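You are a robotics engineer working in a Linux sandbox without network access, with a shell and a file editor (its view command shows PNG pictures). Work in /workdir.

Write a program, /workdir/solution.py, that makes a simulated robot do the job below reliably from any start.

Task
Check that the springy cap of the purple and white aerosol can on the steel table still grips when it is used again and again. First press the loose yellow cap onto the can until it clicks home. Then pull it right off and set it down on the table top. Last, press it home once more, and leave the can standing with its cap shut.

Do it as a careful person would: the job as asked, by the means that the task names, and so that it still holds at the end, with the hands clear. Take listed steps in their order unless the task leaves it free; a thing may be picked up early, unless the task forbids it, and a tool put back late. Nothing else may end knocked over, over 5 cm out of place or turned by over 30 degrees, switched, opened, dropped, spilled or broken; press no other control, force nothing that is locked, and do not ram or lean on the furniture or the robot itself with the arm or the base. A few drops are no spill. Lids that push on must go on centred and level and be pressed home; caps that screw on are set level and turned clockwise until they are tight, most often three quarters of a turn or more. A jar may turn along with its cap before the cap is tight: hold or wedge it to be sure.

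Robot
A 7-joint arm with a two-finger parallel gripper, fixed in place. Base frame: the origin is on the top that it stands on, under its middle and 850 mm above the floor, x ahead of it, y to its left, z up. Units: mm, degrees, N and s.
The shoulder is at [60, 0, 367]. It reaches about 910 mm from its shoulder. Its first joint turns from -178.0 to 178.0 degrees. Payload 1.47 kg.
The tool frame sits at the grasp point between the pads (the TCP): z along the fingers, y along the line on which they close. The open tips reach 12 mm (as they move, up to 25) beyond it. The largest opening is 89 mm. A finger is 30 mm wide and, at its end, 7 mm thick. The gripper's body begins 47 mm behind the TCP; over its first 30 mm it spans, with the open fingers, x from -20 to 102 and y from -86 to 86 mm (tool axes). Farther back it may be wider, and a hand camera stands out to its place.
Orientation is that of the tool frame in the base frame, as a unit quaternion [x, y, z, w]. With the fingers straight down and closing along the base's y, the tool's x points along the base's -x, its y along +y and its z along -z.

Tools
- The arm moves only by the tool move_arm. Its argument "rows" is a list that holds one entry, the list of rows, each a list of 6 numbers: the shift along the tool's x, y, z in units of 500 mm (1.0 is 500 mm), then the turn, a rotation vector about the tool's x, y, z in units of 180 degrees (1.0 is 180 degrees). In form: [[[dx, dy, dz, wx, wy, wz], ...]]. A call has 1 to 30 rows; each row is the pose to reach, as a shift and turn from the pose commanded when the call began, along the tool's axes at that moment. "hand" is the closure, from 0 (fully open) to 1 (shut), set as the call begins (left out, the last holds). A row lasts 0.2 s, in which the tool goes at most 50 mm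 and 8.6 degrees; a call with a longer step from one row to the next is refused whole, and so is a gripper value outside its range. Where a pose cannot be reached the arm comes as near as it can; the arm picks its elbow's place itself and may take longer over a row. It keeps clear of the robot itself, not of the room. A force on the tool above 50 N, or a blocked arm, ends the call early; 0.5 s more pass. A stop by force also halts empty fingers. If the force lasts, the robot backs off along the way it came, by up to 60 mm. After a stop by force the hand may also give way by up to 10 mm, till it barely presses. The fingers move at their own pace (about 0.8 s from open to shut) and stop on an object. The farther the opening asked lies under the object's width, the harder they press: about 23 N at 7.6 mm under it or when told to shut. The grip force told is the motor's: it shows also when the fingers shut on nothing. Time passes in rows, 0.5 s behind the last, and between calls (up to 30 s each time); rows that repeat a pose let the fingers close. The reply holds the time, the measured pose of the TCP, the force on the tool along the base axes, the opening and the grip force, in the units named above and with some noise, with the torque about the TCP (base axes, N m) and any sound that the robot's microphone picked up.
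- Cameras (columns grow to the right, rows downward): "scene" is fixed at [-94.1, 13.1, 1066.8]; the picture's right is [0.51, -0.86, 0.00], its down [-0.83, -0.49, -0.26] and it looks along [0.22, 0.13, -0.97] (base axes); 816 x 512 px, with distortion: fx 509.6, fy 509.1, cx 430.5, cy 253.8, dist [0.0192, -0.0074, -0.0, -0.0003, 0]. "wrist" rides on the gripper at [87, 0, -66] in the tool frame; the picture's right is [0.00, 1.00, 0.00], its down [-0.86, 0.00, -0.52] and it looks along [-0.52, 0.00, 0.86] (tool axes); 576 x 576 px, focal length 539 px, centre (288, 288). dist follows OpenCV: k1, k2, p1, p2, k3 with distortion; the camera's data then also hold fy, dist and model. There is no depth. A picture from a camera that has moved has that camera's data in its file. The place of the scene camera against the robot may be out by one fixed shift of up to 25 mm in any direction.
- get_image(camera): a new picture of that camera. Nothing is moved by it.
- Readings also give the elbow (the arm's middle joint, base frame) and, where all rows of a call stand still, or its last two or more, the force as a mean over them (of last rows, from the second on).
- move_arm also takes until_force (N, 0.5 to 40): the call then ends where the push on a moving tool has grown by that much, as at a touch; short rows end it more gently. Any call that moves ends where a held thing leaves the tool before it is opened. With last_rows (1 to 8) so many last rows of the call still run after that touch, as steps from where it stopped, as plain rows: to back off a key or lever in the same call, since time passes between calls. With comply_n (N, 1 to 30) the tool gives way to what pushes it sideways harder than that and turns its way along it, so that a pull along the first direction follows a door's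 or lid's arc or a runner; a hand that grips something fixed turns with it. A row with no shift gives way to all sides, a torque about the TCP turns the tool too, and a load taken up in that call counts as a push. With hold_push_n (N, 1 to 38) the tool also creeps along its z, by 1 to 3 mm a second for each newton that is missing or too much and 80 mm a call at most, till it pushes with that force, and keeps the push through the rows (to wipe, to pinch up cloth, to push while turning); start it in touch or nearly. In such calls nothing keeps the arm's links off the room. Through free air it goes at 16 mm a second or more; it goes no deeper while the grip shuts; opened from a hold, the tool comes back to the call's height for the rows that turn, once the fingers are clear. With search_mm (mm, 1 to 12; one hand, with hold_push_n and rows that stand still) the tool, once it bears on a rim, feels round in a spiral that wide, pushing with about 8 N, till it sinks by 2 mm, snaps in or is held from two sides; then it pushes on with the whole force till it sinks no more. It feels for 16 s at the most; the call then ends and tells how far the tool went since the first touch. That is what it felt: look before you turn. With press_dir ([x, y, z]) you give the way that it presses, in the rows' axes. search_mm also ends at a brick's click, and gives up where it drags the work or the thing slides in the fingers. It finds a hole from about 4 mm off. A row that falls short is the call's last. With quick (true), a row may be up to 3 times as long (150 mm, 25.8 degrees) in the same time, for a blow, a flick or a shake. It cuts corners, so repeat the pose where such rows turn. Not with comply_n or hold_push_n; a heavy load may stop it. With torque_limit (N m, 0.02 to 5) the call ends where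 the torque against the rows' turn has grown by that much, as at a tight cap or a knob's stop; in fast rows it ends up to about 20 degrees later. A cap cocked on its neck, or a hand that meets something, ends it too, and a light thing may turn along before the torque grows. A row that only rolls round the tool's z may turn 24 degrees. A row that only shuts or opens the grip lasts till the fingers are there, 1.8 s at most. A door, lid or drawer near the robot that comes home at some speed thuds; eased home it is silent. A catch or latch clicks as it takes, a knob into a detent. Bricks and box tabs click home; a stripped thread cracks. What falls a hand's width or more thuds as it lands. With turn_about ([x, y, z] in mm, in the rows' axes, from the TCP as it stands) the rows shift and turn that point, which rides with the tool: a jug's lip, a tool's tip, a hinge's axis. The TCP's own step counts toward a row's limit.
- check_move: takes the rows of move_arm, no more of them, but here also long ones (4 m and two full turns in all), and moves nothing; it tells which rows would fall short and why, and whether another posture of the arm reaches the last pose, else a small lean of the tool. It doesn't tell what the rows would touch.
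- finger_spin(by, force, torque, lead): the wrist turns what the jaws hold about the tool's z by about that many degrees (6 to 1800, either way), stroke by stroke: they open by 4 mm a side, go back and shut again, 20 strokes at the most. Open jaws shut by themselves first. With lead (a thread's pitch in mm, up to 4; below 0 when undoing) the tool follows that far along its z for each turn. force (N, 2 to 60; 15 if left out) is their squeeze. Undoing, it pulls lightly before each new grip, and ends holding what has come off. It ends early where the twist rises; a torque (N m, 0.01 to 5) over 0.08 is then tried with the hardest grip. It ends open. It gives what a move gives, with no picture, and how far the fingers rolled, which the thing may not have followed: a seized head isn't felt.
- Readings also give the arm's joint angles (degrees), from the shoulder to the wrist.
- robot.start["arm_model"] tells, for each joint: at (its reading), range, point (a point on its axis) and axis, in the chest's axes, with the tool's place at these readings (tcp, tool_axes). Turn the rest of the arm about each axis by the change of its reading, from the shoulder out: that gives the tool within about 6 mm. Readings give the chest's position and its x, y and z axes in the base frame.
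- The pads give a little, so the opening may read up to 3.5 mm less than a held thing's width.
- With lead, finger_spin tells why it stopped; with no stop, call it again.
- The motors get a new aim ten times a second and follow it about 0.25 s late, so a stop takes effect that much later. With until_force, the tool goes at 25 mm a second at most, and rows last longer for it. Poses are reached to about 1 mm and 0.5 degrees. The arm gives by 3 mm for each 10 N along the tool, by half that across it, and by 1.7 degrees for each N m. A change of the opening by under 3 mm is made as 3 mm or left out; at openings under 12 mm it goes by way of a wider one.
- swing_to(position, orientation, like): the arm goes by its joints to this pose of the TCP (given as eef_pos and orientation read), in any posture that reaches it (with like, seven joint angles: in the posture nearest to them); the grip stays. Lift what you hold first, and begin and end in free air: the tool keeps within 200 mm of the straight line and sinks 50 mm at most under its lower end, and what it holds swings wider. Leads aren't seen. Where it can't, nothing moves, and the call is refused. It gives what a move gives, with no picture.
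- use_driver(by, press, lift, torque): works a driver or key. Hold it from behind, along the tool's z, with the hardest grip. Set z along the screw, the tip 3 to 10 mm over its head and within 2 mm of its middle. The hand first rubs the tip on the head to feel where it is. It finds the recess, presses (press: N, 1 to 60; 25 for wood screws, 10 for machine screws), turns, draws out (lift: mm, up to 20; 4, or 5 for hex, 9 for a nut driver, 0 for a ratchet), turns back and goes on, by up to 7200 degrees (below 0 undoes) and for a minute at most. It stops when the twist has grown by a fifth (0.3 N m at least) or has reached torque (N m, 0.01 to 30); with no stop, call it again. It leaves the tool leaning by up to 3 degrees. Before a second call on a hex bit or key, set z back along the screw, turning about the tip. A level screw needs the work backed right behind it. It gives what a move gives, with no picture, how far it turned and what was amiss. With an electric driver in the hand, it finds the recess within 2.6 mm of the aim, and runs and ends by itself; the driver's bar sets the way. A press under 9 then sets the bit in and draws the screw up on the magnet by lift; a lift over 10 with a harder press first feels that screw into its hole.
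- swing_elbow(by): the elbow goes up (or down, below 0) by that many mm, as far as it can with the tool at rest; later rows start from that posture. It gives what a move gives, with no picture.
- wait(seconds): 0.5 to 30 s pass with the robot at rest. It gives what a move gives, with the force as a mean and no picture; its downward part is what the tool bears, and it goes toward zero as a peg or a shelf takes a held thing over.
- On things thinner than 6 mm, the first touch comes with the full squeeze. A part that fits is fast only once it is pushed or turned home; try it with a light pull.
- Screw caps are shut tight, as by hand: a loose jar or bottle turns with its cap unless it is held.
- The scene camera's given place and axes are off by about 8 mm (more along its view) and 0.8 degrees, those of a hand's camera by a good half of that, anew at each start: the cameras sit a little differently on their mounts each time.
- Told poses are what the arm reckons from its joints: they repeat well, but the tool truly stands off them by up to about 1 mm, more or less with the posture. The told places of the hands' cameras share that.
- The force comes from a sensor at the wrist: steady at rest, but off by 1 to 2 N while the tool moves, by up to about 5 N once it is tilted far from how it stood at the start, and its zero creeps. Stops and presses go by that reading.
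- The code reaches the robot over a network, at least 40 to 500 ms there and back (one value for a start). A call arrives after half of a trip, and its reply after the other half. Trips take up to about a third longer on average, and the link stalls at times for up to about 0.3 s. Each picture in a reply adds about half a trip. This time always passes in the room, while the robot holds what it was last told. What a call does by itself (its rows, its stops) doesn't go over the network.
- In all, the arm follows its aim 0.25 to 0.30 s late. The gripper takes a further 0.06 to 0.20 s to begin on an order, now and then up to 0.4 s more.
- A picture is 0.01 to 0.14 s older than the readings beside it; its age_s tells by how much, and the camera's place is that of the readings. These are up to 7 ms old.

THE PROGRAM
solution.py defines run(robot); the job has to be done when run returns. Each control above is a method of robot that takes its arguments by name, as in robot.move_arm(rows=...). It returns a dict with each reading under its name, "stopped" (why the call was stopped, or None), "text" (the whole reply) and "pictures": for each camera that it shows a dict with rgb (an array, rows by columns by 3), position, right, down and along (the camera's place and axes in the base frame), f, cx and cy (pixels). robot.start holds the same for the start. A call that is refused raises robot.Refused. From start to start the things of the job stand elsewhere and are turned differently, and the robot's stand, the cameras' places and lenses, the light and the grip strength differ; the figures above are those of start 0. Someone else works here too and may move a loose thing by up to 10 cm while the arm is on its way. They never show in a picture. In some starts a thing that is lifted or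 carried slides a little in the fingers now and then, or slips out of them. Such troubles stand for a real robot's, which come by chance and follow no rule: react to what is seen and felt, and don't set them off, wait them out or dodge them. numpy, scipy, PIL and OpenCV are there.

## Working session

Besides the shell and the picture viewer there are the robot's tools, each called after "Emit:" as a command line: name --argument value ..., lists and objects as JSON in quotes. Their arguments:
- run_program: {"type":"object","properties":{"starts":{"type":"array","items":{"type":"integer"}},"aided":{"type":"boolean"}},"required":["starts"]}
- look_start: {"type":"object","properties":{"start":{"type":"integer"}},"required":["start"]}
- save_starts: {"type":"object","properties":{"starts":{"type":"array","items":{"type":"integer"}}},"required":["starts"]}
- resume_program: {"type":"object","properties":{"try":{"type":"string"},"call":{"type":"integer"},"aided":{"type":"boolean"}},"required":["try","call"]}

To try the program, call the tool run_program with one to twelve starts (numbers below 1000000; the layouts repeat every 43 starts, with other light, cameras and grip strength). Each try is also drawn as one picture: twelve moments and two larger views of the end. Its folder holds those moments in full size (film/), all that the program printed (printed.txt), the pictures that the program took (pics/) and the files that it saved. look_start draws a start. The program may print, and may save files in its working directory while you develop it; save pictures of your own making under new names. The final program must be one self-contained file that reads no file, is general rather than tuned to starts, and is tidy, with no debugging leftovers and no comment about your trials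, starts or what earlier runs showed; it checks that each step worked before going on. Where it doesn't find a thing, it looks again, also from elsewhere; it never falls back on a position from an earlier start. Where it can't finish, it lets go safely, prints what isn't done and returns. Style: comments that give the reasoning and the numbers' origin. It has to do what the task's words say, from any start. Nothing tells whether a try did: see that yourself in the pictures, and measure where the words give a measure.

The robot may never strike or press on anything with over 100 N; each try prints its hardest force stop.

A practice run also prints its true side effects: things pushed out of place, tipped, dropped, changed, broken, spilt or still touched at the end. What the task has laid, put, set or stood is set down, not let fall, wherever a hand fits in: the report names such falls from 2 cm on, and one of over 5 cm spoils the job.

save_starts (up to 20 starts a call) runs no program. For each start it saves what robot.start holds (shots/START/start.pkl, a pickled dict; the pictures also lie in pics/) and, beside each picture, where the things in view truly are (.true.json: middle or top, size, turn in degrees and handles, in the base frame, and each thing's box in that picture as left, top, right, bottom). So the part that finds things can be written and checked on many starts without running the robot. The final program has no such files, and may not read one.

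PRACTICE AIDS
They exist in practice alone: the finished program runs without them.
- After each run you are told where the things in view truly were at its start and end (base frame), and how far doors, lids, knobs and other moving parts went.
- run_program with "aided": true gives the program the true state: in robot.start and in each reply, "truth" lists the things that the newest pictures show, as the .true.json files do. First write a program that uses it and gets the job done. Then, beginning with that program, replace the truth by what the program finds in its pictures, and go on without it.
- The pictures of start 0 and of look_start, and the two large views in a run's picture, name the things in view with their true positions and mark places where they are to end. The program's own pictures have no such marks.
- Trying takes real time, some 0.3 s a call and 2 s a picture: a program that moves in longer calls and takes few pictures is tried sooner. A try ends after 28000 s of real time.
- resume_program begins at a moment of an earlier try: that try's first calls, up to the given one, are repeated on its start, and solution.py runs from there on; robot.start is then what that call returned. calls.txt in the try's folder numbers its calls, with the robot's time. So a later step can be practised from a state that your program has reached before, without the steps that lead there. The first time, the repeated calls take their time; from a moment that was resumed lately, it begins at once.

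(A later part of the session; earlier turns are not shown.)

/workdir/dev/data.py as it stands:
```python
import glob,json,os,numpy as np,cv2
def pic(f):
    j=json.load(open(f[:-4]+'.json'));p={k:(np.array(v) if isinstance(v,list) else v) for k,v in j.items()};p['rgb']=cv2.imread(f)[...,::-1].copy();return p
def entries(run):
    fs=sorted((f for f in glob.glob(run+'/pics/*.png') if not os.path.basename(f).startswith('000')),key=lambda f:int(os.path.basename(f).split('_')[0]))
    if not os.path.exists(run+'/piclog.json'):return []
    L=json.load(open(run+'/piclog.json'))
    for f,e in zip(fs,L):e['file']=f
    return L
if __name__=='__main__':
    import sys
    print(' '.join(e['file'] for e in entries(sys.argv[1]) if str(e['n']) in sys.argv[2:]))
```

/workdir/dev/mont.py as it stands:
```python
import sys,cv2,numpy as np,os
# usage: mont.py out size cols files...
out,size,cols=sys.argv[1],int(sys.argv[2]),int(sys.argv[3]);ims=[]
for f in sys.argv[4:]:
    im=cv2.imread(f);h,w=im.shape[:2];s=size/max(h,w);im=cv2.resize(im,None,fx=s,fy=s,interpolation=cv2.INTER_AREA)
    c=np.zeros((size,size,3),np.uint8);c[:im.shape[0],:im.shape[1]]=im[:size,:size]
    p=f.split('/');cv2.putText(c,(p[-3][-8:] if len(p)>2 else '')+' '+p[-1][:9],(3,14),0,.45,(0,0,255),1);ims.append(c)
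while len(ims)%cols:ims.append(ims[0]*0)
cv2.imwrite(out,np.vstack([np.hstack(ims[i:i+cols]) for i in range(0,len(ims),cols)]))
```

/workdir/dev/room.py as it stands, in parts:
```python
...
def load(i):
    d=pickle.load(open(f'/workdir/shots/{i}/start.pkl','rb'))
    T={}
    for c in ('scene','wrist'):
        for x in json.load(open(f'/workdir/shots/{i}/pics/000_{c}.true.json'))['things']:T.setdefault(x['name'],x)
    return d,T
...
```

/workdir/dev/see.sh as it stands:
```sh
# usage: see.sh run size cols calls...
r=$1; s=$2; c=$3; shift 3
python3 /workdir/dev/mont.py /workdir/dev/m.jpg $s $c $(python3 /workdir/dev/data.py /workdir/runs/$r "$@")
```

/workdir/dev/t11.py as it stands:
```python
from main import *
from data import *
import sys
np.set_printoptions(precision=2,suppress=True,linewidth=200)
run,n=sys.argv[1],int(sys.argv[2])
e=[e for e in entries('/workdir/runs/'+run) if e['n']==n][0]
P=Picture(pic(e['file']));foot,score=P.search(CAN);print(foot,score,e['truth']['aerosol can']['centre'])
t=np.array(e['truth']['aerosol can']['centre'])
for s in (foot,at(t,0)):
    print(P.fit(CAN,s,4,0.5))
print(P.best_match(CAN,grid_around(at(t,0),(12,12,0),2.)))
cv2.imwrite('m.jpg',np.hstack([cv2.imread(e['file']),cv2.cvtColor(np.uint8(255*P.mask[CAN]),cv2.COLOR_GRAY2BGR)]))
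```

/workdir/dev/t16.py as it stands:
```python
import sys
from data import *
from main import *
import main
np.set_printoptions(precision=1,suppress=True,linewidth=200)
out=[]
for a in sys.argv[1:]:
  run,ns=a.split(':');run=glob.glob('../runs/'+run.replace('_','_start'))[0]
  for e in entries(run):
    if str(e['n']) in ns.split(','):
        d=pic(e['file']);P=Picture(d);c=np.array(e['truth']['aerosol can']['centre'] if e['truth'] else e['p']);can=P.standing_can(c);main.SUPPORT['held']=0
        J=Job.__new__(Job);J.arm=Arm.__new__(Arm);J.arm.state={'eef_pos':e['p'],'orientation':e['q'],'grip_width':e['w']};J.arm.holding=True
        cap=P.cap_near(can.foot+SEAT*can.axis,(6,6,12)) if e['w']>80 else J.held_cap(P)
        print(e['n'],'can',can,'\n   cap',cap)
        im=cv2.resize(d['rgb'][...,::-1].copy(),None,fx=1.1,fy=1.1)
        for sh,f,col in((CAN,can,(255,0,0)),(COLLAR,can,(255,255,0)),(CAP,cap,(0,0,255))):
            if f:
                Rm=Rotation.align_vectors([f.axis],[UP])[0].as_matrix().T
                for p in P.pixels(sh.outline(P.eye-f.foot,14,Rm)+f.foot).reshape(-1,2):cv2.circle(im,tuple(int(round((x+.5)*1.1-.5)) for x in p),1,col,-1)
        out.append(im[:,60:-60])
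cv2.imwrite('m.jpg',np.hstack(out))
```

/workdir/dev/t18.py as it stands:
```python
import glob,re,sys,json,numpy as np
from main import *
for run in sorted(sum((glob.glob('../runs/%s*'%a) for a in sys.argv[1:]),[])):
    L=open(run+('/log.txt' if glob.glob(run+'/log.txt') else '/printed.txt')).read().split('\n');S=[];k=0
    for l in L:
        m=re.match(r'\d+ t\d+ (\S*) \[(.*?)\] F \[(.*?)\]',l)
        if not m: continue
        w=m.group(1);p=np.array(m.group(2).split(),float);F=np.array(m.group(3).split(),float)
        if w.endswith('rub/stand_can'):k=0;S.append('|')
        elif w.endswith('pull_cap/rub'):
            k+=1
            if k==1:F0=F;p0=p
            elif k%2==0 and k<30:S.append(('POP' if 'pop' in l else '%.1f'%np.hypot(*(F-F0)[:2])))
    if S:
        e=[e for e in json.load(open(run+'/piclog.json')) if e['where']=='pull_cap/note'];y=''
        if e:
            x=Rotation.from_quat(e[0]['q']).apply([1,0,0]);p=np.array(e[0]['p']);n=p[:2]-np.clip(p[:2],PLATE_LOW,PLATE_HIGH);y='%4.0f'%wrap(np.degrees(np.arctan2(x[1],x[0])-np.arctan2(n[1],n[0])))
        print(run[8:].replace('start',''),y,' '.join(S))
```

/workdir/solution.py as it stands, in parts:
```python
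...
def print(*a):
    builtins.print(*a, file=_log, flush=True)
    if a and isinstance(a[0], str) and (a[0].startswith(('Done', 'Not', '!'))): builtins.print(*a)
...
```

Emit:
run_program --starts '[12,13,21,14,16,18,23,29,37]' --aided true

```text
start 12: the program ran to its end; ended at 254 s after 137 calls; force stops 0; side effects: none; picture: runs/057_start12/film.png
truly, at the start (base frame, mm): aerosol can middle [366.0, -81.0, 115.0], turned 130.0 degrees; white hand towel middle [398.0, 108.0, 272.0], its own corners [[397.0, 198.0, 73.0], [406.0, 13.0, 75.0], [408.0, 10.0, 107.0], [407.0, 198.0, 107.0]], 5% lying open; lever of the door to the golf den middle [296.0, -405.0, 92.0], turned to -0.0 degrees (shut 0.0, open 40.0); nail brush middle [350.0, 50.0, 15.0], turned -90.0 degrees
truly, at the end (base frame, mm): aerosol can middle [367.0, -80.0, 115.0], turned 130.0 degrees; lid middle [367.0, -80.0, 230.0], turned 38.0 degrees; white hand towel middle [398.0, 108.0, 272.0], its own corners [[397.0, 198.0, 73.0], [405.0, 13.0, 75.0], [408.0, 10.0, 106.0], [407.0, 199.0, 107.0]], 5% lying open; nail brush middle [350.0, 50.0, 15.0], turned -90.0 degrees
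truly, parts that move: lever of the door to the golf den turns from 0 (shut) to 40 (open) degrees: -0 at the start, -0 to -0 on the way, -0 at the end
Done

start 13: the program ran to its end; ended at 406 s after 220 calls; force stops 0; side effects: none; picture: runs/057_start13/film.png
truly, at the start (base frame, mm): aerosol can middle [108.0, -194.0, 115.0], turned -58.0 degrees; steel side table top [170.0, -53.0, 0.0], turned -90.0 degrees; white hand towel middle [448.0, 7.0, 272.0], its own corners [[447.0, 98.0, 73.0], [455.0, -87.0, 75.0], [457.0, -90.0, 107.0], [457.0, 98.0, 107.0]], 5% lying open; lever of the door to the golf den middle [345.0, -505.0, 92.0], turned to -0.0 degrees (shut 0.0, open 40.0)
truly, at the end (base frame, mm): aerosol can middle [105.0, -197.0, 115.0], turned -58.0 degrees; steel side table top [170.0, -53.0, 0.0], turned -90.0 degrees; lid middle [105.0, -197.0, 230.0], turned 165.0 degrees; white hand towel middle [448.0, 7.0, 272.0], its own corners [[447.0, 98.0, 73.0], [455.0, -87.0, 75.0], [457.0, -90.0, 107.0], [457.0, 98.0, 107.0]], 5% lying open; lever of the door to the golf den middle [345.0, -505.0, 92.0], turned to -0.0 degrees (shut 0.0, open 40.0)
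truly, parts that move: lever of the door to the golf den turns from 0 (shut) to 40 (open) degrees: -0 at the start, -0 to -0 on the way, -0 at the end; cold lever of the sink tap turns from 0 (shut) to 80 (open) degrees: 0 at the start, 0 to 0 on the way, 0 at the end
Done

start 21: the program ran to its end; ended at 423 s after 223 calls; force stops 0; side effects: none; picture: runs/057_start21/film.png
truly, at the start (base frame, mm): aerosol can middle [66.0, -222.0, 115.0], turned -57.0 degrees; steel side table top [83.0, -158.0, 0.0], turned -135.0 degrees; lever of the door to the golf den middle [-113.0, -602.0, 92.0], turned to -0.0 degrees (shut 0.0, open 40.0)
truly, at the end (base frame, mm): aerosol can middle [66.0, -219.0, 115.0], turned -57.0 degrees; steel side table top [83.0, -158.0, 0.0], turned -135.0 degrees; lid middle [66.0, -219.0, 230.0], turned -166.0 degrees; white hand towel middle [322.0, -311.0, 272.0], its own corners [[385.0, -246.0, 73.0], [261.0, -384.0, 75.0], [261.0, -387.0, 106.0], [393.0, -253.0, 107.0]], 5% lying open; nail brush middle [247.0, -318.0, 15.0], turned -135.0 degrees
truly, parts that move: lever of the door to the golf den turns from 0 (shut) to 40 (open) degrees: -0 at the start, -0 to -0 on the way, -0 at the end
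Done

start 14: the program ran to its end; ended at 169 s after 97 calls; force stops 0; side effects: tile foam can was pushed out of place; picture: runs/057_start14/film.png
truly, at the start (base frame, mm): aerosol can middle [171.0, -175.0, 115.0], turned -139.0 degrees; steel side table top [170.0, -53.0, 0.0], turned -90.0 degrees; white hand towel middle [448.0, 7.0, 272.0], its own corners [[447.0, 98.0, 73.0], [456.0, -87.0, 75.0], [458.0, -90.0, 107.0], [457.0, 98.0, 107.0]], 5% lying open; lid middle [280.0, 0.0, 30.0], turned -90.0 degrees; nail brush middle [400.0, -50.0, 15.0], turned -90.0 degrees
truly, at the end (base frame, mm): aerosol can middle [119.0, -162.0, 115.0], turned -152.0 degrees; steel side table top [170.0, -53.0, 0.0], turned -90.0 degrees; white hand towel middle [448.0, 7.0, 272.0], its own corners [[447.0, 98.0, 73.0], [456.0, -87.0, 75.0], [458.0, -90.0, 107.0], [457.0, 98.0, 107.0]], 5% lying open; lid middle [173.0, -31.0, 30.0], turned -73.0 degrees; nail brush middle [400.0, -50.0, 15.0], turned -90.0 degrees
truly, parts that move: cold lever of the sink tap turns from 0 (shut) to 80 (open) degrees: 0 at the start, 0 to 0 on the way, 0 at the end; lever of the door to the golf den turns from 0 (shut) to 40 (open) degrees: -0 at the start, -0 to -0 on the way, -0 at the end
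Not done: the arm cannot get there

start 16: the program ran to its end; ended at 188 s after 92 calls; force stops 0; side effects: none; picture: runs/057_start16/film.png
truly, at the start (base frame, mm): aerosol can middle [200.0, -152.0, 115.0], turned 159.0 degrees; white hand towel middle [448.0, 57.0, 272.0], its own corners [[447.0, 148.0, 73.0], [456.0, -37.0, 75.0], [458.0, -40.0, 107.0], [457.0, 148.0, 107.0]], 5% lying open; lever of the door to the golf den middle [345.0, -455.0, 92.0], turned to -0.0 degrees (shut 0.0, open 40.0); nail brush middle [400.0, 0.0, 15.0], turned -90.0 degrees; lid middle [280.0, 50.0, 30.0], turned -90.0 degrees
truly, at the end (base frame, mm): aerosol can middle [203.0, -152.0, 115.0], turned 159.0 degrees; lid middle [203.0, -152.0, 230.0], turned -74.0 degrees; white hand towel middle [448.0, 57.0, 272.0], its own corners [[447.0, 148.0, 73.0], [456.0, -37.0, 75.0], [458.0, -40.0, 107.0], [457.0, 148.0, 107.0]], 5% lying open; nail brush middle [400.0, 0.0, 15.0], turned -90.0 degrees; lever of the door to the golf den middle [345.0, -455.0, 92.0], turned to -0.0 degrees (shut 0.0, open 40.0)
truly, parts that move: lever of the door to the golf den turns from 0 (shut) to 40 (open) degrees: -0 at the start, -0 to -0 on the way, -0 at the end
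Done

start 18: the program ran to its end; ended at 155 s after 105 calls; force stops 0; side effects: tile foam can/cap is still touched; picture: runs/057_start18/film.png
truly, at the start (base frame, mm): aerosol can middle [107.0, -221.0, 115.0], turned -34.0 degrees; steel side table top [170.0, -53.0, 0.0], turned -90.0 degrees; lever of the door to the golf den middle [345.0, -505.0, 92.0], turned to -0.0 degrees (shut 0.0, open 40.0)
truly, at the end (base frame, mm): aerosol can middle [107.0, -221.0, 115.0], turned -34.0 degrees; steel side table top [170.0, -53.0, 0.0], turned -90.0 degrees; white hand towel middle [448.0, 7.0, 272.0], its own corners [[447.0, 98.0, 73.0], [456.0, -87.0, 75.0], [458.0, -90.0, 107.0], [457.0, 98.0, 107.0]], 5% lying open; lid middle [158.0, -14.0, 42.0], turned 157.0 degrees; nail brush middle [400.0, -50.0, 15.0], turned -90.0 degrees
truly, parts that move: lever of the door to the golf den turns from 0 (shut) to 40 (open) degrees: -0 at the start, -0 to -0 on the way, -0 at the end; paper roll of the paper towel holder turns from 0 (shut) to 360 (open) degrees: 0 at the start, 0 to 0 on the way, 0 at the end
Not done: the arm cannot get there

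start 23: the program ran to its end; ended at 159 s after 95 calls; force stops 0; side effects: none; picture: runs/057_start23/film.png
truly, at the start (base frame, mm): aerosol can middle [28.0, -225.0, 115.0], turned -125.0 degrees; steel side table top [83.0, -158.0, 0.0], turned -135.0 degrees; white hand towel middle [322.0, -311.0, 272.0], its own corners [[385.0, -247.0, 73.0], [261.0, -384.0, 75.0], [260.0, -387.0, 107.0], [393.0, -254.0, 107.0]], 5% lying open; lid middle [198.0, -198.0, 30.0], turned -135.0 degrees; nail brush middle [248.0, -318.0, 15.0], turned -135.0 degrees
truly, at the end (base frame, mm): aerosol can middle [30.0, -221.0, 115.0], turned -124.0 degrees; steel side table top [83.0, -158.0, 0.0], turned -135.0 degrees; lid middle [30.0, -221.0, 230.0], turned -176.0 degrees; white hand towel middle [322.0, -311.0, 272.0], its own corners [[385.0, -247.0, 73.0], [261.0, -384.0, 75.0], [260.0, -387.0, 107.0], [393.0, -254.0, 107.0]], 5% lying open
truly, parts that move: lever of the door to the golf den turns from 0 (shut) to 40 (open) degrees: -0 at the start, -0 to -0 on the way, -0 at the end
Done

start 29: the program ran to its end; ended at 162 s after 106 calls; force stops 0; side effects: none; picture: runs/057_start29/film.png
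truly, at the start (base frame, mm): aerosol can middle [155.0, -191.0, 115.0], turned 35.0 degrees; steel side table top [170.0, -53.0, 0.0], turned -90.0 degrees; white hand towel middle [448.0, 8.0, 272.0], its own corners [[447.0, 98.0, 73.0], [456.0, -87.0, 75.0], [458.0, -90.0, 106.0], [457.0, 98.0, 107.0]], 5% lying open; lever of the door to the golf den middle [345.0, -505.0, 92.0], turned to -0.0 degrees (shut 0.0, open 40.0); nail brush middle [400.0, -50.0, 15.0], turned -90.0 degrees; lid middle [280.0, 0.0, 30.0], turned -90.0 degrees
truly, at the end (base frame, mm): aerosol can middle [152.0, -192.0, 115.0], turned 39.0 degrees; lid middle [152.0, -192.0, 230.0], turned -90.0 degrees; white hand towel middle [448.0, 8.0, 272.0], its own corners [[447.0, 98.0, 73.0], [456.0, -87.0, 75.0], [458.0, -90.0, 106.0], [457.0, 98.0, 107.0]], 5% lying open; nail brush middle [400.0, -50.0, 15.0], turned -90.0 degrees; lever of the door to the golf den middle [345.0, -505.0, 92.0], turned to -0.0 degrees (shut 0.0, open 40.0)
truly, parts that move: lever of the door to the golf den turns from 0 (shut) to 40 (open) degrees: -0 at the start, -0 to -0 on the way, -0 at the end
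Done

start 37: the program ran to its end; ended at 305 s after 159 calls; force stops 0; side effects: none; picture: runs/057_start37/film.png
truly, at the start (base frame, mm): aerosol can middle [234.0, -48.0, 115.0], turned -63.0 degrees; steel side table top [170.0, -3.0, 0.0], turned -90.0 degrees; white hand towel middle [448.0, 57.0, 272.0], its own corners [[447.0, 148.0, 73.0], [456.0, -37.0, 75.0], [458.0, -40.0, 107.0], [457.0, 148.0, 107.0]], 5% lying open; nail brush middle [400.0, 0.0, 15.0], turned -90.0 degrees; lid middle [280.0, 50.0, 30.0], turned -90.0 degrees; lever of the door to the golf den middle [345.0, -455.0, 92.0], turned to -0.0 degrees (shut 0.0, open 40.0)
truly, at the end (base frame, mm): aerosol can middle [232.0, -45.0, 115.0], turned -68.0 degrees; steel side table top [170.0, -3.0, 0.0], turned -90.0 degrees; lid middle [232.0, -45.0, 230.0], turned 120.0 degrees; white hand towel middle [448.0, 57.0, 272.0], its own corners [[447.0, 148.0, 73.0], [456.0, -37.0, 75.0], [458.0, -40.0, 107.0], [457.0, 148.0, 107.0]], 5% lying open
truly, parts that move: lever of the door to the golf den turns from 0 (shut) to 40 (open) degrees: -0 at the start, -0 to -0 on the way, -0 at the end
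Done
```

```bash
cd /workdir && python3 dev/brief.py 057; cd dev; python3 t18.py 057
```

```text
057_start12 t 254 pics 18 1:F ^ 5:REF ^ 10:F 29:PRESS+ 69:pop@rub3 101:PRESS+ Done
057_start13 t 406 pics 33 1:F ^ ^ 9:F 33:REGRIP 49:F 61:PRESS+ 150:pop@rub23 185:REGRIP 205:PRESS+ Done
057_start14 t 168 pics 19 1:F ^ ^ 9:F 28:PRESS+ 44:pop@rub1 68:thud@swing_to[247, -76, 340] 68:LOST@press_cap/go_over/swing_to 74:F 88:thud, thud@swing_to[175, -128, 340] 88:LOST@press_cap/go_over/swing_to 96:CHE Not done: the arm cannot get there
057_start16 t 188 pics 17 1:F 5:F ^ ^ 28:PRESS+ 47:pop@rub3 77:PRESS+ Done
057_start18 t 155 pics 29 1:F 5:F ^ ^ 26:F 30:F 33:F 36:F 51:REGRIP 67:F 84:REGRIP 96:thud@swing_to[252, -71, 354] 96:LOST@press_cap/go_over/swing_to 104:CHE Not done: the arm cannot get there
057_start21 t 423 pics 20 2:F 7:CHE 26:PRESS+ 171:pop@rub45 176:CHE 188:CHE 207:PRESS+ Done
057_start23 t 159 pics 17 1:F 6:CHE 25:PRESS+ 41:pop@rub1 46:CHE 58:CHE 79:PRESS+ Done
057_start29 t 162 pics 19 1:F 5:F ^ ^ 26:F 36:PRESS+ 57:pop@rub1 85:PRESS+ Done
057_start37 t 305 pics 27 1:F 5:F ^ ^ 12:F 15:F 18:F 30:LOST@press_cap/go_over/draw_in 53:PRESS+ 112:pop@rub17 142:PRESS+ Done
057_12  -41 | 0.2 0.1 0.1 POP
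057_13   18 | 0.9 0.1 1.5 0.1 1.1 1.0 1.0 0.1 | 0.1 0.4 1.3 1.2 1.1 1.4 0.6 | 1.0 0.8 1.2 1.5 0.2 1.6 0.1 | 0.5 POP
057_14   21 | 0.3 POP
057_16  -45 | 0.3 0.2 0.3 POP
057_21    0 | 0.7 0.6 0.6 1.3 1.6 0.5 1.1 1.4 0.4 | 0.2 0.5 0.6 0.7 1.6 0.5 1.2 1.5 1.1 0.1 | 0.2 0.2 0.4 1.7 0.4 1.2 1.2 1.5 0.2 | 0.1 0.1 1.0 0.9 1.1 1.0 1.3 1.1 0.9 0.5 0.7 0.9 1.1 0.5 | 0.3 0.2 0.3 POP
057_23  -12 | 0.6 POP
057_29   21 | 0.1 POP
057_37  -42 | 0.1 0.1 0.1 1.6 0.8 1.5 1.7 0.2 1.2 0.6 | 0.2 0.0 1.0 1.6 0.2 1.6 0.2 POP
```

```bash
cd /workdir && grep -A2 "line_up" runs/057_start13/log.txt | grep -v "^--" | cut -c1-135 | head -12; echo; sed -n '/^2[2-9] /,/^5[01] /p' runs/057_start18/log.txt | grep -v "draw_in\|scene" | cut -c1-175 | head -42; tail -14 runs/057_start18/log.txt | cut -c1-230
```

```text
25 press_cap/line_up PIC wrist [('aer', [108.0, -194.0, 115.0], 0), ('lid', [113.0, -183.0, 296.0], 1)]
     held None
     can [ 108.3 -201.    -0.1] [-0.1  0.1] sup [0.  0.6 0.8 0.1 0.9 0.  0.3 0.9]
48 press_cap/line_up PIC wrist [('aer', [108.0, -194.0, 115.0], 0), ('lid', [117.0, -185.0, 302.0], 0)]
     held [ 113.  -190.   272.6] [1.7 0.3] sup [0.8 0.  0.  0.6]
     can None
49 press_cap/line_up/find PIC scene [('aer', [108.0, -194.0, 115.0], 0), ('lid', [117.0, -185.0, 302.0], 0)]
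50 t87 press_cap/line_up/find/draw_in [ 114.8 -190.   320.2] F [ 0.6 -0.4 -0.5] w 60.4 g 4.9   
51 t90 press_cap/line_up/find/swing_to [ 173.9 -182.   320.1] F [ 0.1  0.4 -0.4] w 60.4 g 4.3 [ -9 -61 -27 157 -33  89 -50]  
52 press_cap/line_up/find/note PIC wrist [('aer', [108.0, -194.0, 115.0], 0), ('lid', [169.0, -185.0, 317.0], 0)]
     can [ 114.8 -191.9   -1.1] [ 0.1 -0. ] sup [0.  1.  0.7 1.  0.9 1.  0.6 0.7]
53 t94 press_cap/line_up/go_over/swing_to [ 109.4 -173.1  319.7] F [ 0.6 -0.2 -0.6] w 60.4 g 4.8 [ -6 -79 -44 152 -34 107  51]  

22 t38 press_cap/go_over/swing_to [ 101.5 -198.7  319.6] F [-0.1  0.2  0. ] w 60.8 g 4.4 [-12 -92 -47 154 -39 104 119]  
24 t39 press_cap/go_over [ 106.4 -222.3  305.1] F [0.4 0.1 0.1] w 60.8 g 4.6 [-10 -90 -52 153 -44 101 118]  
25 press_cap/line_up PIC wrist [('aer', [107.0, -221.0, 115.0], 0), ('lid', [105.0, -223.0, 294.0], 0)]
     held [ 105.  -223.6  261.3] [0.4 0.2] sup [1. 1. 0. 1.]
     can None
28 t45 press_cap/line_up/find/swing_to [ 175.3 -181.1  319.6] F [-0.1  0.  -0.1] w 60.8 g 4.4 [ -9 -61 -27 157 -32  89 -51]  
29 press_cap/line_up/find/note PIC wrist [('aer', [107.0, -221.0, 115.0], 0), ('lid', [177.0, -180.0, 303.0], 1)]
     can None
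31 t46 press_cap/line_up/find/swing_to [ 179.8 -178.8  319.5] F [-0.1  0.1  0. ] w 60.8 g 4.4 [ -8 -60 -26 157 -32  89 -51]  
32 press_cap/line_up/find/note PIC wrist [('aer', [107.0, -221.0, 115.0], 0), ('lid', [181.0, -178.0, 303.0], 0)]
     can None
34 t48 press_cap/line_up/find/swing_to [ 192.1 -169.5  319.7] F [-0.1  0.1 -0.2] w 60.8 g 4.3 [ -9 -59 -23 158 -30  86 -54]  
35 press_cap/line_up/find/note PIC wrist [('aer', [107.0, -221.0, 115.0], 0), ('lid', [194.0, -169.0, 303.0], 0)]
     can None
37 t49 press_cap/line_up/find/swing_to [ 115.5 -207.4  320.1] F [ 0.2  0.2 -0.1] w 60.8 g 4.8 [ -9 -70 -36 155 -41  99 -39]  
38 press_cap/line_up/find/note PIC wrist [('aer', [107.0, -221.0, 115.0], 0), ('lid', [117.0, -207.0, 304.0], 1)]
     can [ 105.2 -219.9   -4.2] [ 0.2 -0.1] sup [0.1 1.  0.7 1.  0.8 1.  0.6 1. ]
40 t52 press_cap/line_up/go_over [ 105.2 -220.5  304.8] F [0.1 0.3 0. ] w 60.8 g 4.4 [-15 -62 -40 154 -39  94 -23]  
41 press_cap/line_up PIC wrist [('aer', [107.0, -221.0, 115.0], 0), ('lid', [107.0, -221.0, 283.0], 0)]
     held [ 107.9 -219.9  251. ] [-0.4 -0.3] sup [1.  0.9 0.  0.9]
     can [ 105.7 -218.8   -4.1] [ 0.1 -0.2] sup [0.  0.7 0.7 0.8 0.9 0.8 0.5 1. ]
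     diff [ 1.7 -0.3 55.1]
42 t54 press_cap/line_up [ 103.8 -219.8  267.8] F [ 0.   0.3 -0.1] w 64.8 g 13.6   
43 press_cap/line_up PIC wrist [('aer', [107.0, -221.0, 115.0], 0), ('lid', [105.0, -220.0, 246.0], 0)]
     held [ 104.2 -219.   210.1] [-0.1 -0.3] sup [0.2 1.  0.4 0.9]
     can [ 105.3 -218.9   -4.3] [ 0.1 -0.2] sup [0.  0.9 0.6 1.  1.  0.8 0.5 0.9]
45 t57 press_cap/set_down_cap/lower_cap/go_over/swing_to [259.7   2.7 319.9] F [ 0.1  0.  -0.1] w 64.8 g 14.1 [ 12 -52   0 158 -10  82 -51]  
47 t58 press_cap/set_down_cap/lower_cap/go_over [280.6   1.8 270.4] F [-0.1 -0.2 -0.4] w 64.8 g 14.2 [ 12 -44  -2 162 -12  70 -50]  
48 press_cap/set_down_cap/lower_cap PIC wrist [('aer', [107.0, -221.0, 115.0], 0), ('lid', [281.0, 3.0, 249.0], 1)]
     held [280.6   2.3 212.6] [ 0.2 -0.3] sup [0.2 0.9 0.4 0.9]
49 t66 press_cap/set_down_cap/lower_cap [279.9   1.5  87.5] F [ 0.1  0.4 -0.2] w 64.8 g 14.3   
50 t69 press_cap/set_down_cap/lower_cap [279.8   2.5  50.9] F [ 0.2  0.1 -0.1] w 64.8 g 14.4  stopped in row 9: the force on the tool changed by as much as wa 
98 press_cap/line_up PIC wrist [('aer', [107.0, -221.0, 115.0], 0), ('lid', [157.0, -14.0, 42.0], 152)]
     held False
     can [ 106.1 -218.8   -4.5] [ 0.3 -0. ] sup [0.  1.  0.6 1.  0.8 0.4 0.5 0.5]
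99 t149 press_cap/release/grip [251.8 -70.1 353.5] F [-0.   0.2 -0.1] w 88.8 g 0.0   
100 t151 press_cap/release [251.3 -69.7 295. ] F [ 0.1  0.3 -0.2] w 88.8 g 0.1   
101 press_cap/note PIC wrist [('aer', [107.0, -221.0, 115.0], 0), ('lid', [157.0, -14.0, 42.0], 153)]
     can [ 106.  -218.7   -5.1] [ 0.2 -0.1] sup [0.  1.  0.7 0.9 0.7 0.9 0.2 0.3]
     seated None
     cap 0.66 [159.5 -11.6  60.7] [-0. -0.] sup [0.  0.4 0.6 0.5]
102 t152 press_cap/pick_cap/grasp_cap/go_over/draw_in [251.3 -70.3 320.1] F [ 0.1  0.3 -0.1] w 88.8 g 0.1 [  2 -47 -13 154 -13  85 -13]  
103 t153 press_cap/pick_cap/grasp_cap/go_over/swing_to [238.5 -20.6 320.3] F [ 0.   0.  -0.1] w 88.8 g 0.0 [ -5 -51   0 156  -1  87  -4]  
104 press_cap/pick_cap/grasp_cap/go_over/reaches CHECK would fall short: row 3, 4, 5 (row 3: the arm would meet the robot's body; short by 79.0 mm and 0.0 degrees; no clear posture reac
Not done: the arm cannot get there
105 t155 give_up/let_go/grip [238.7 -20.9 320.4] F [ 0.  -0.  -0.1] w 88.8 g 0.1   
```

```bash
cd /workdir/dev && python3 t16.py 057_13:25,48 057_18:29 2>&1 | tail -3; python3 t11.py 057_start18 25 2>&1 | tail -8; sh see.sh 057_start18 400 4 25 29 101 >/dev/null; cp m.jpg m2.jpg; sh see.sh 057_start13 400 4 25 48; python3 -c "
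import cv2,numpy as np
a=cv2.imread('m2.jpg');b=cv2.imread('m.jpg');cv2.imwrite('m.jpg',np.hstack([a[:,:1200],b[:,:800]]))"
```

```text
   cap Fit(foot=array([ 113. , -190. ,  272.6]), axis=array([0., 0., 1.]), support=array([0.8, 0. , 0. , 0.6]))
29 can None 
   cap Fit(foot=array([ 177.4, -179. ,  271.2]), axis=array([-0., -0.,  1.]), support=array([1. , 0.9, 0. , 0.9]))
Traceback (most recent call last):
  File "/workdir/dev/t11.py", line 10, in <module>
    print(P.fit(CAN,s,4,0.5))
          ~~~~~^^^^^^^^^^^^^
  File "/workdir/dev/main.py", line 273, in fit
    prior, doubt = pose.copy(), np.array([30, 30, *doubts])
                                         ^^^^^^^^^^^^^^^^^
TypeError: Value after * must be an iterable, not int
```

View /workdir/dev/m.jpg

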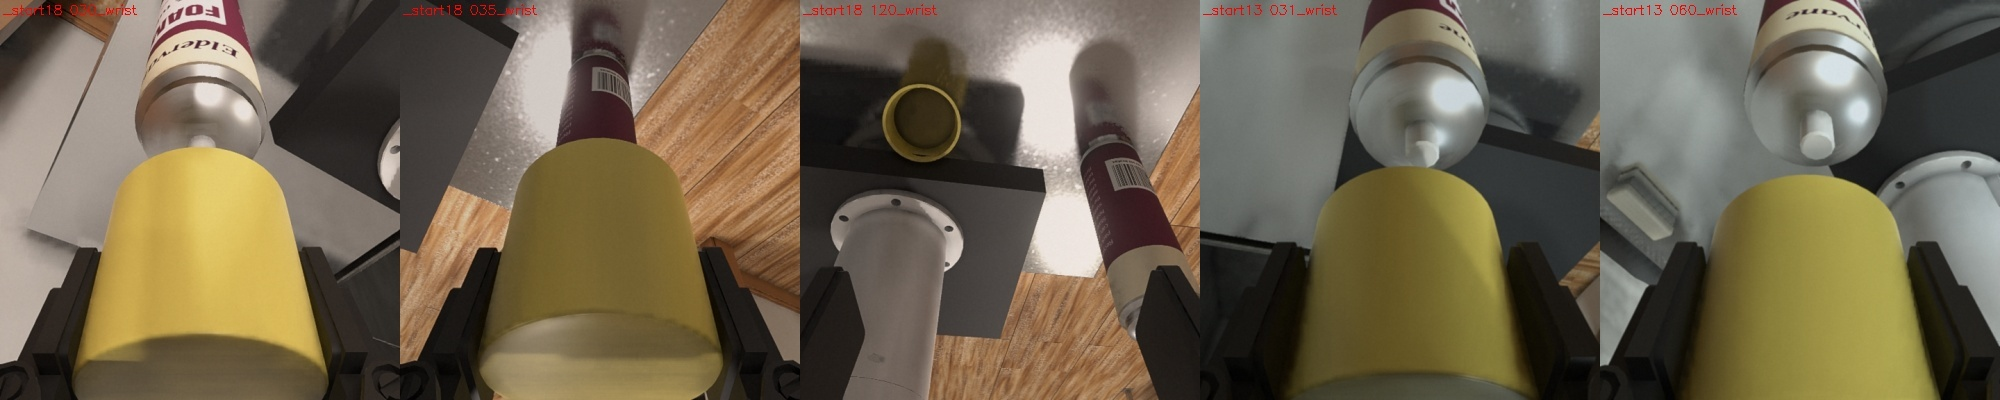

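```bash
cd /workdir && grep -l "quick" runs/*/solution.py | tr '\n' ' '; for f in $(grep -l "quick" runs/*/solution.py | head -3); do echo; echo $f; grep -n "quick" $f | head -4 | cut -c1-200; tail -5 $(dirname $f)/printed.txt | cut -c1-200; done; cd dev; python3 - <<'E'
import glob,json,numpy as np
n=0
for f in sorted(glob.glob('../runs/*/piclog.json')):
    L=json.load(open(f));first={}
    n+=any(e['truth'] for e in L)
    for e in L:
        if 'line_up' in e['where']:
            t=e['truth'].get('aerosol can')
            if t and 'aerosol can' in first and np.hypot(*(np.array(t['centre'])-first['aerosol can'])[:2])>8:print(f,e['n'],'can moved')
            break
        for k,t in e['truth'].items():
            first.setdefault(k,np.array(t['centre']))
            if np.hypot(*(np.array(t['centre'])-first[k])[:2])>8:print(f,e['n'],k,first[k],t['centre']);first[k]=np.array(t['centre'])
print(n)
E
```

```text
runs/007_start28/solution.py runs/008_start28/solution.py runs/009_start28/solution.py runs/010_start28/solution.py runs/011_start28/solution.py runs/017_start28/solution.py runs/022_start28/solution.py runs/030_start28/solution.py runs/031_start28/solution.py runs/032_start28/solution.py runs/033_start28/solution.py runs/034_start28/solution.py runs/035_start28/solution.py 
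runs/007_start28/solution.py
57:    a.rel([0,0,140],hold=3,quick=True,tag='quick');a.tr()
    [('aerosol can', [287.0, 162.0, 116.0], -106.0, 1), ('lid', [286.0, 160.0, 231.0], -47.0, 1)]
go p [285.7 163.  238.3] tilt 0.8 F [0.2, -0.3, -4.6] M [0.06, 0.03, 0.0] w 65.2 28.5 q [  52  -33  -17  161  -12   52 -134]  
    [('aerosol can', [288.0, 163.0, 115.0], -108.0, 0), ('lid', [287.0, 163.0, 230.0], -48.0, 0)]
quick p [285.7 162.3 379. ] tilt 0.7 F [0.1, -0.2, -5.0] M [0.04, 0.04, 0.0] w 65.2 28.4  
    [('aerosol can', [288.0, 162.0, 256.0], -108.0, 0), ('lid', [287.0, 163.0, 371.0], -49.0, 0)]

runs/008_start28/solution.py
57:        a.note(robot.move_arm(rows=[rows],quick=True));a.log('shake%d'%amp);a.tr()
59:    a.note(robot.move_arm(rows=[rows],quick=True));a.log('shake');a.tr()
    [('aerosol can', [270.0, 156.0, 115.0], -105.0, 0), ('lid', [284.0, 162.0, 397.0], -45.0, 1)]
shake148 p [285.3 161.9 390.1] tilt 0.1 F [0.1, -0.2, -0.1] M [0.05, 0.03, 0.01] w 65.6 26.9  
    [('aerosol can', [270.0, 156.0, 115.0], -105.0, 0), ('lid', [285.0, 162.0, 398.0], -45.0, 1)]
shake p [285.2 162.2 389.7] tilt 0.1 F [0.0, -0.3, -0.2] M [0.07, 0.0, 0.0] w 65.6 26.1  
    [('aerosol can', [270.0, 156.0, 115.0], -105.0, 0), ('lid', [285.0, 162.0, 397.0], -45.0, 1)]

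runs/009_start28/solution.py
60:            pop=a.seq(zs,quick=True)
seq[35, 0, 35, 0, 35, 35] p [279.4 159.1 256.7] tilt 0.3 F [-0.1, -0.4, -5.1] M [0.07, 0.0, 0.0] w 65.6 27.8  
seq[50, 50, 50] p [280.3 158.7 271.4] tilt 0.2 F [0.0, -0.5, -5.1] M [0.09, 0.01, 0.0] w 65.6 27.7  
seq[50, 0, 50, 0, 50, 50] p [279.7 158.2 271.7] tilt 0.1 F [0.3, -0.8, -5.3] M [0.13, 0.08, 0.0] w 65.6 26.5  
seq[100, 100, 100] p [279.7 159.8 322. ] tilt 0.1 F [-0.1, -0.5, -4.9] M [0.08, 0.0, 0.01] w 65.6 26.9  
seq[148, 148, 148] p [279.8 158.5 369.6] tilt 0.1 F [0.0, -0.5, -5.0] M [0.08, 0.0, 0.01] w 65.6 27.0  
../runs/047_start27/piclog.json 15 lid [163. 233.  30.] [148.0, 238.0, 30.0]
../runs/052_start5/piclog.json 6 lid [280.  99.  71.] [279.0, 89.0, 45.0]
../runs/052_start5/piclog.json 8 lid [279.  89.  45.] [281.0, 80.0, 44.0]
../runs/053_start5/piclog.json 8 lid [279. 101.  70.] [281.0, 86.0, 45.0]
../runs/053_start5/piclog.json 12 lid [281.  86.  45.] [289.0, 115.0, 30.0]
../runs/055_start4/piclog.json 32 lid [ 328. -177.   44.] [263.0, -129.0, 30.0]
../runs/055_start4/piclog.json 48 lid [ 263. -129.   30.] [267.0, -99.0, 33.0]
../runs/055_start4/piclog.json 64 lid [267. -99.  33.] [277.0, -91.0, 30.0]
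61
```

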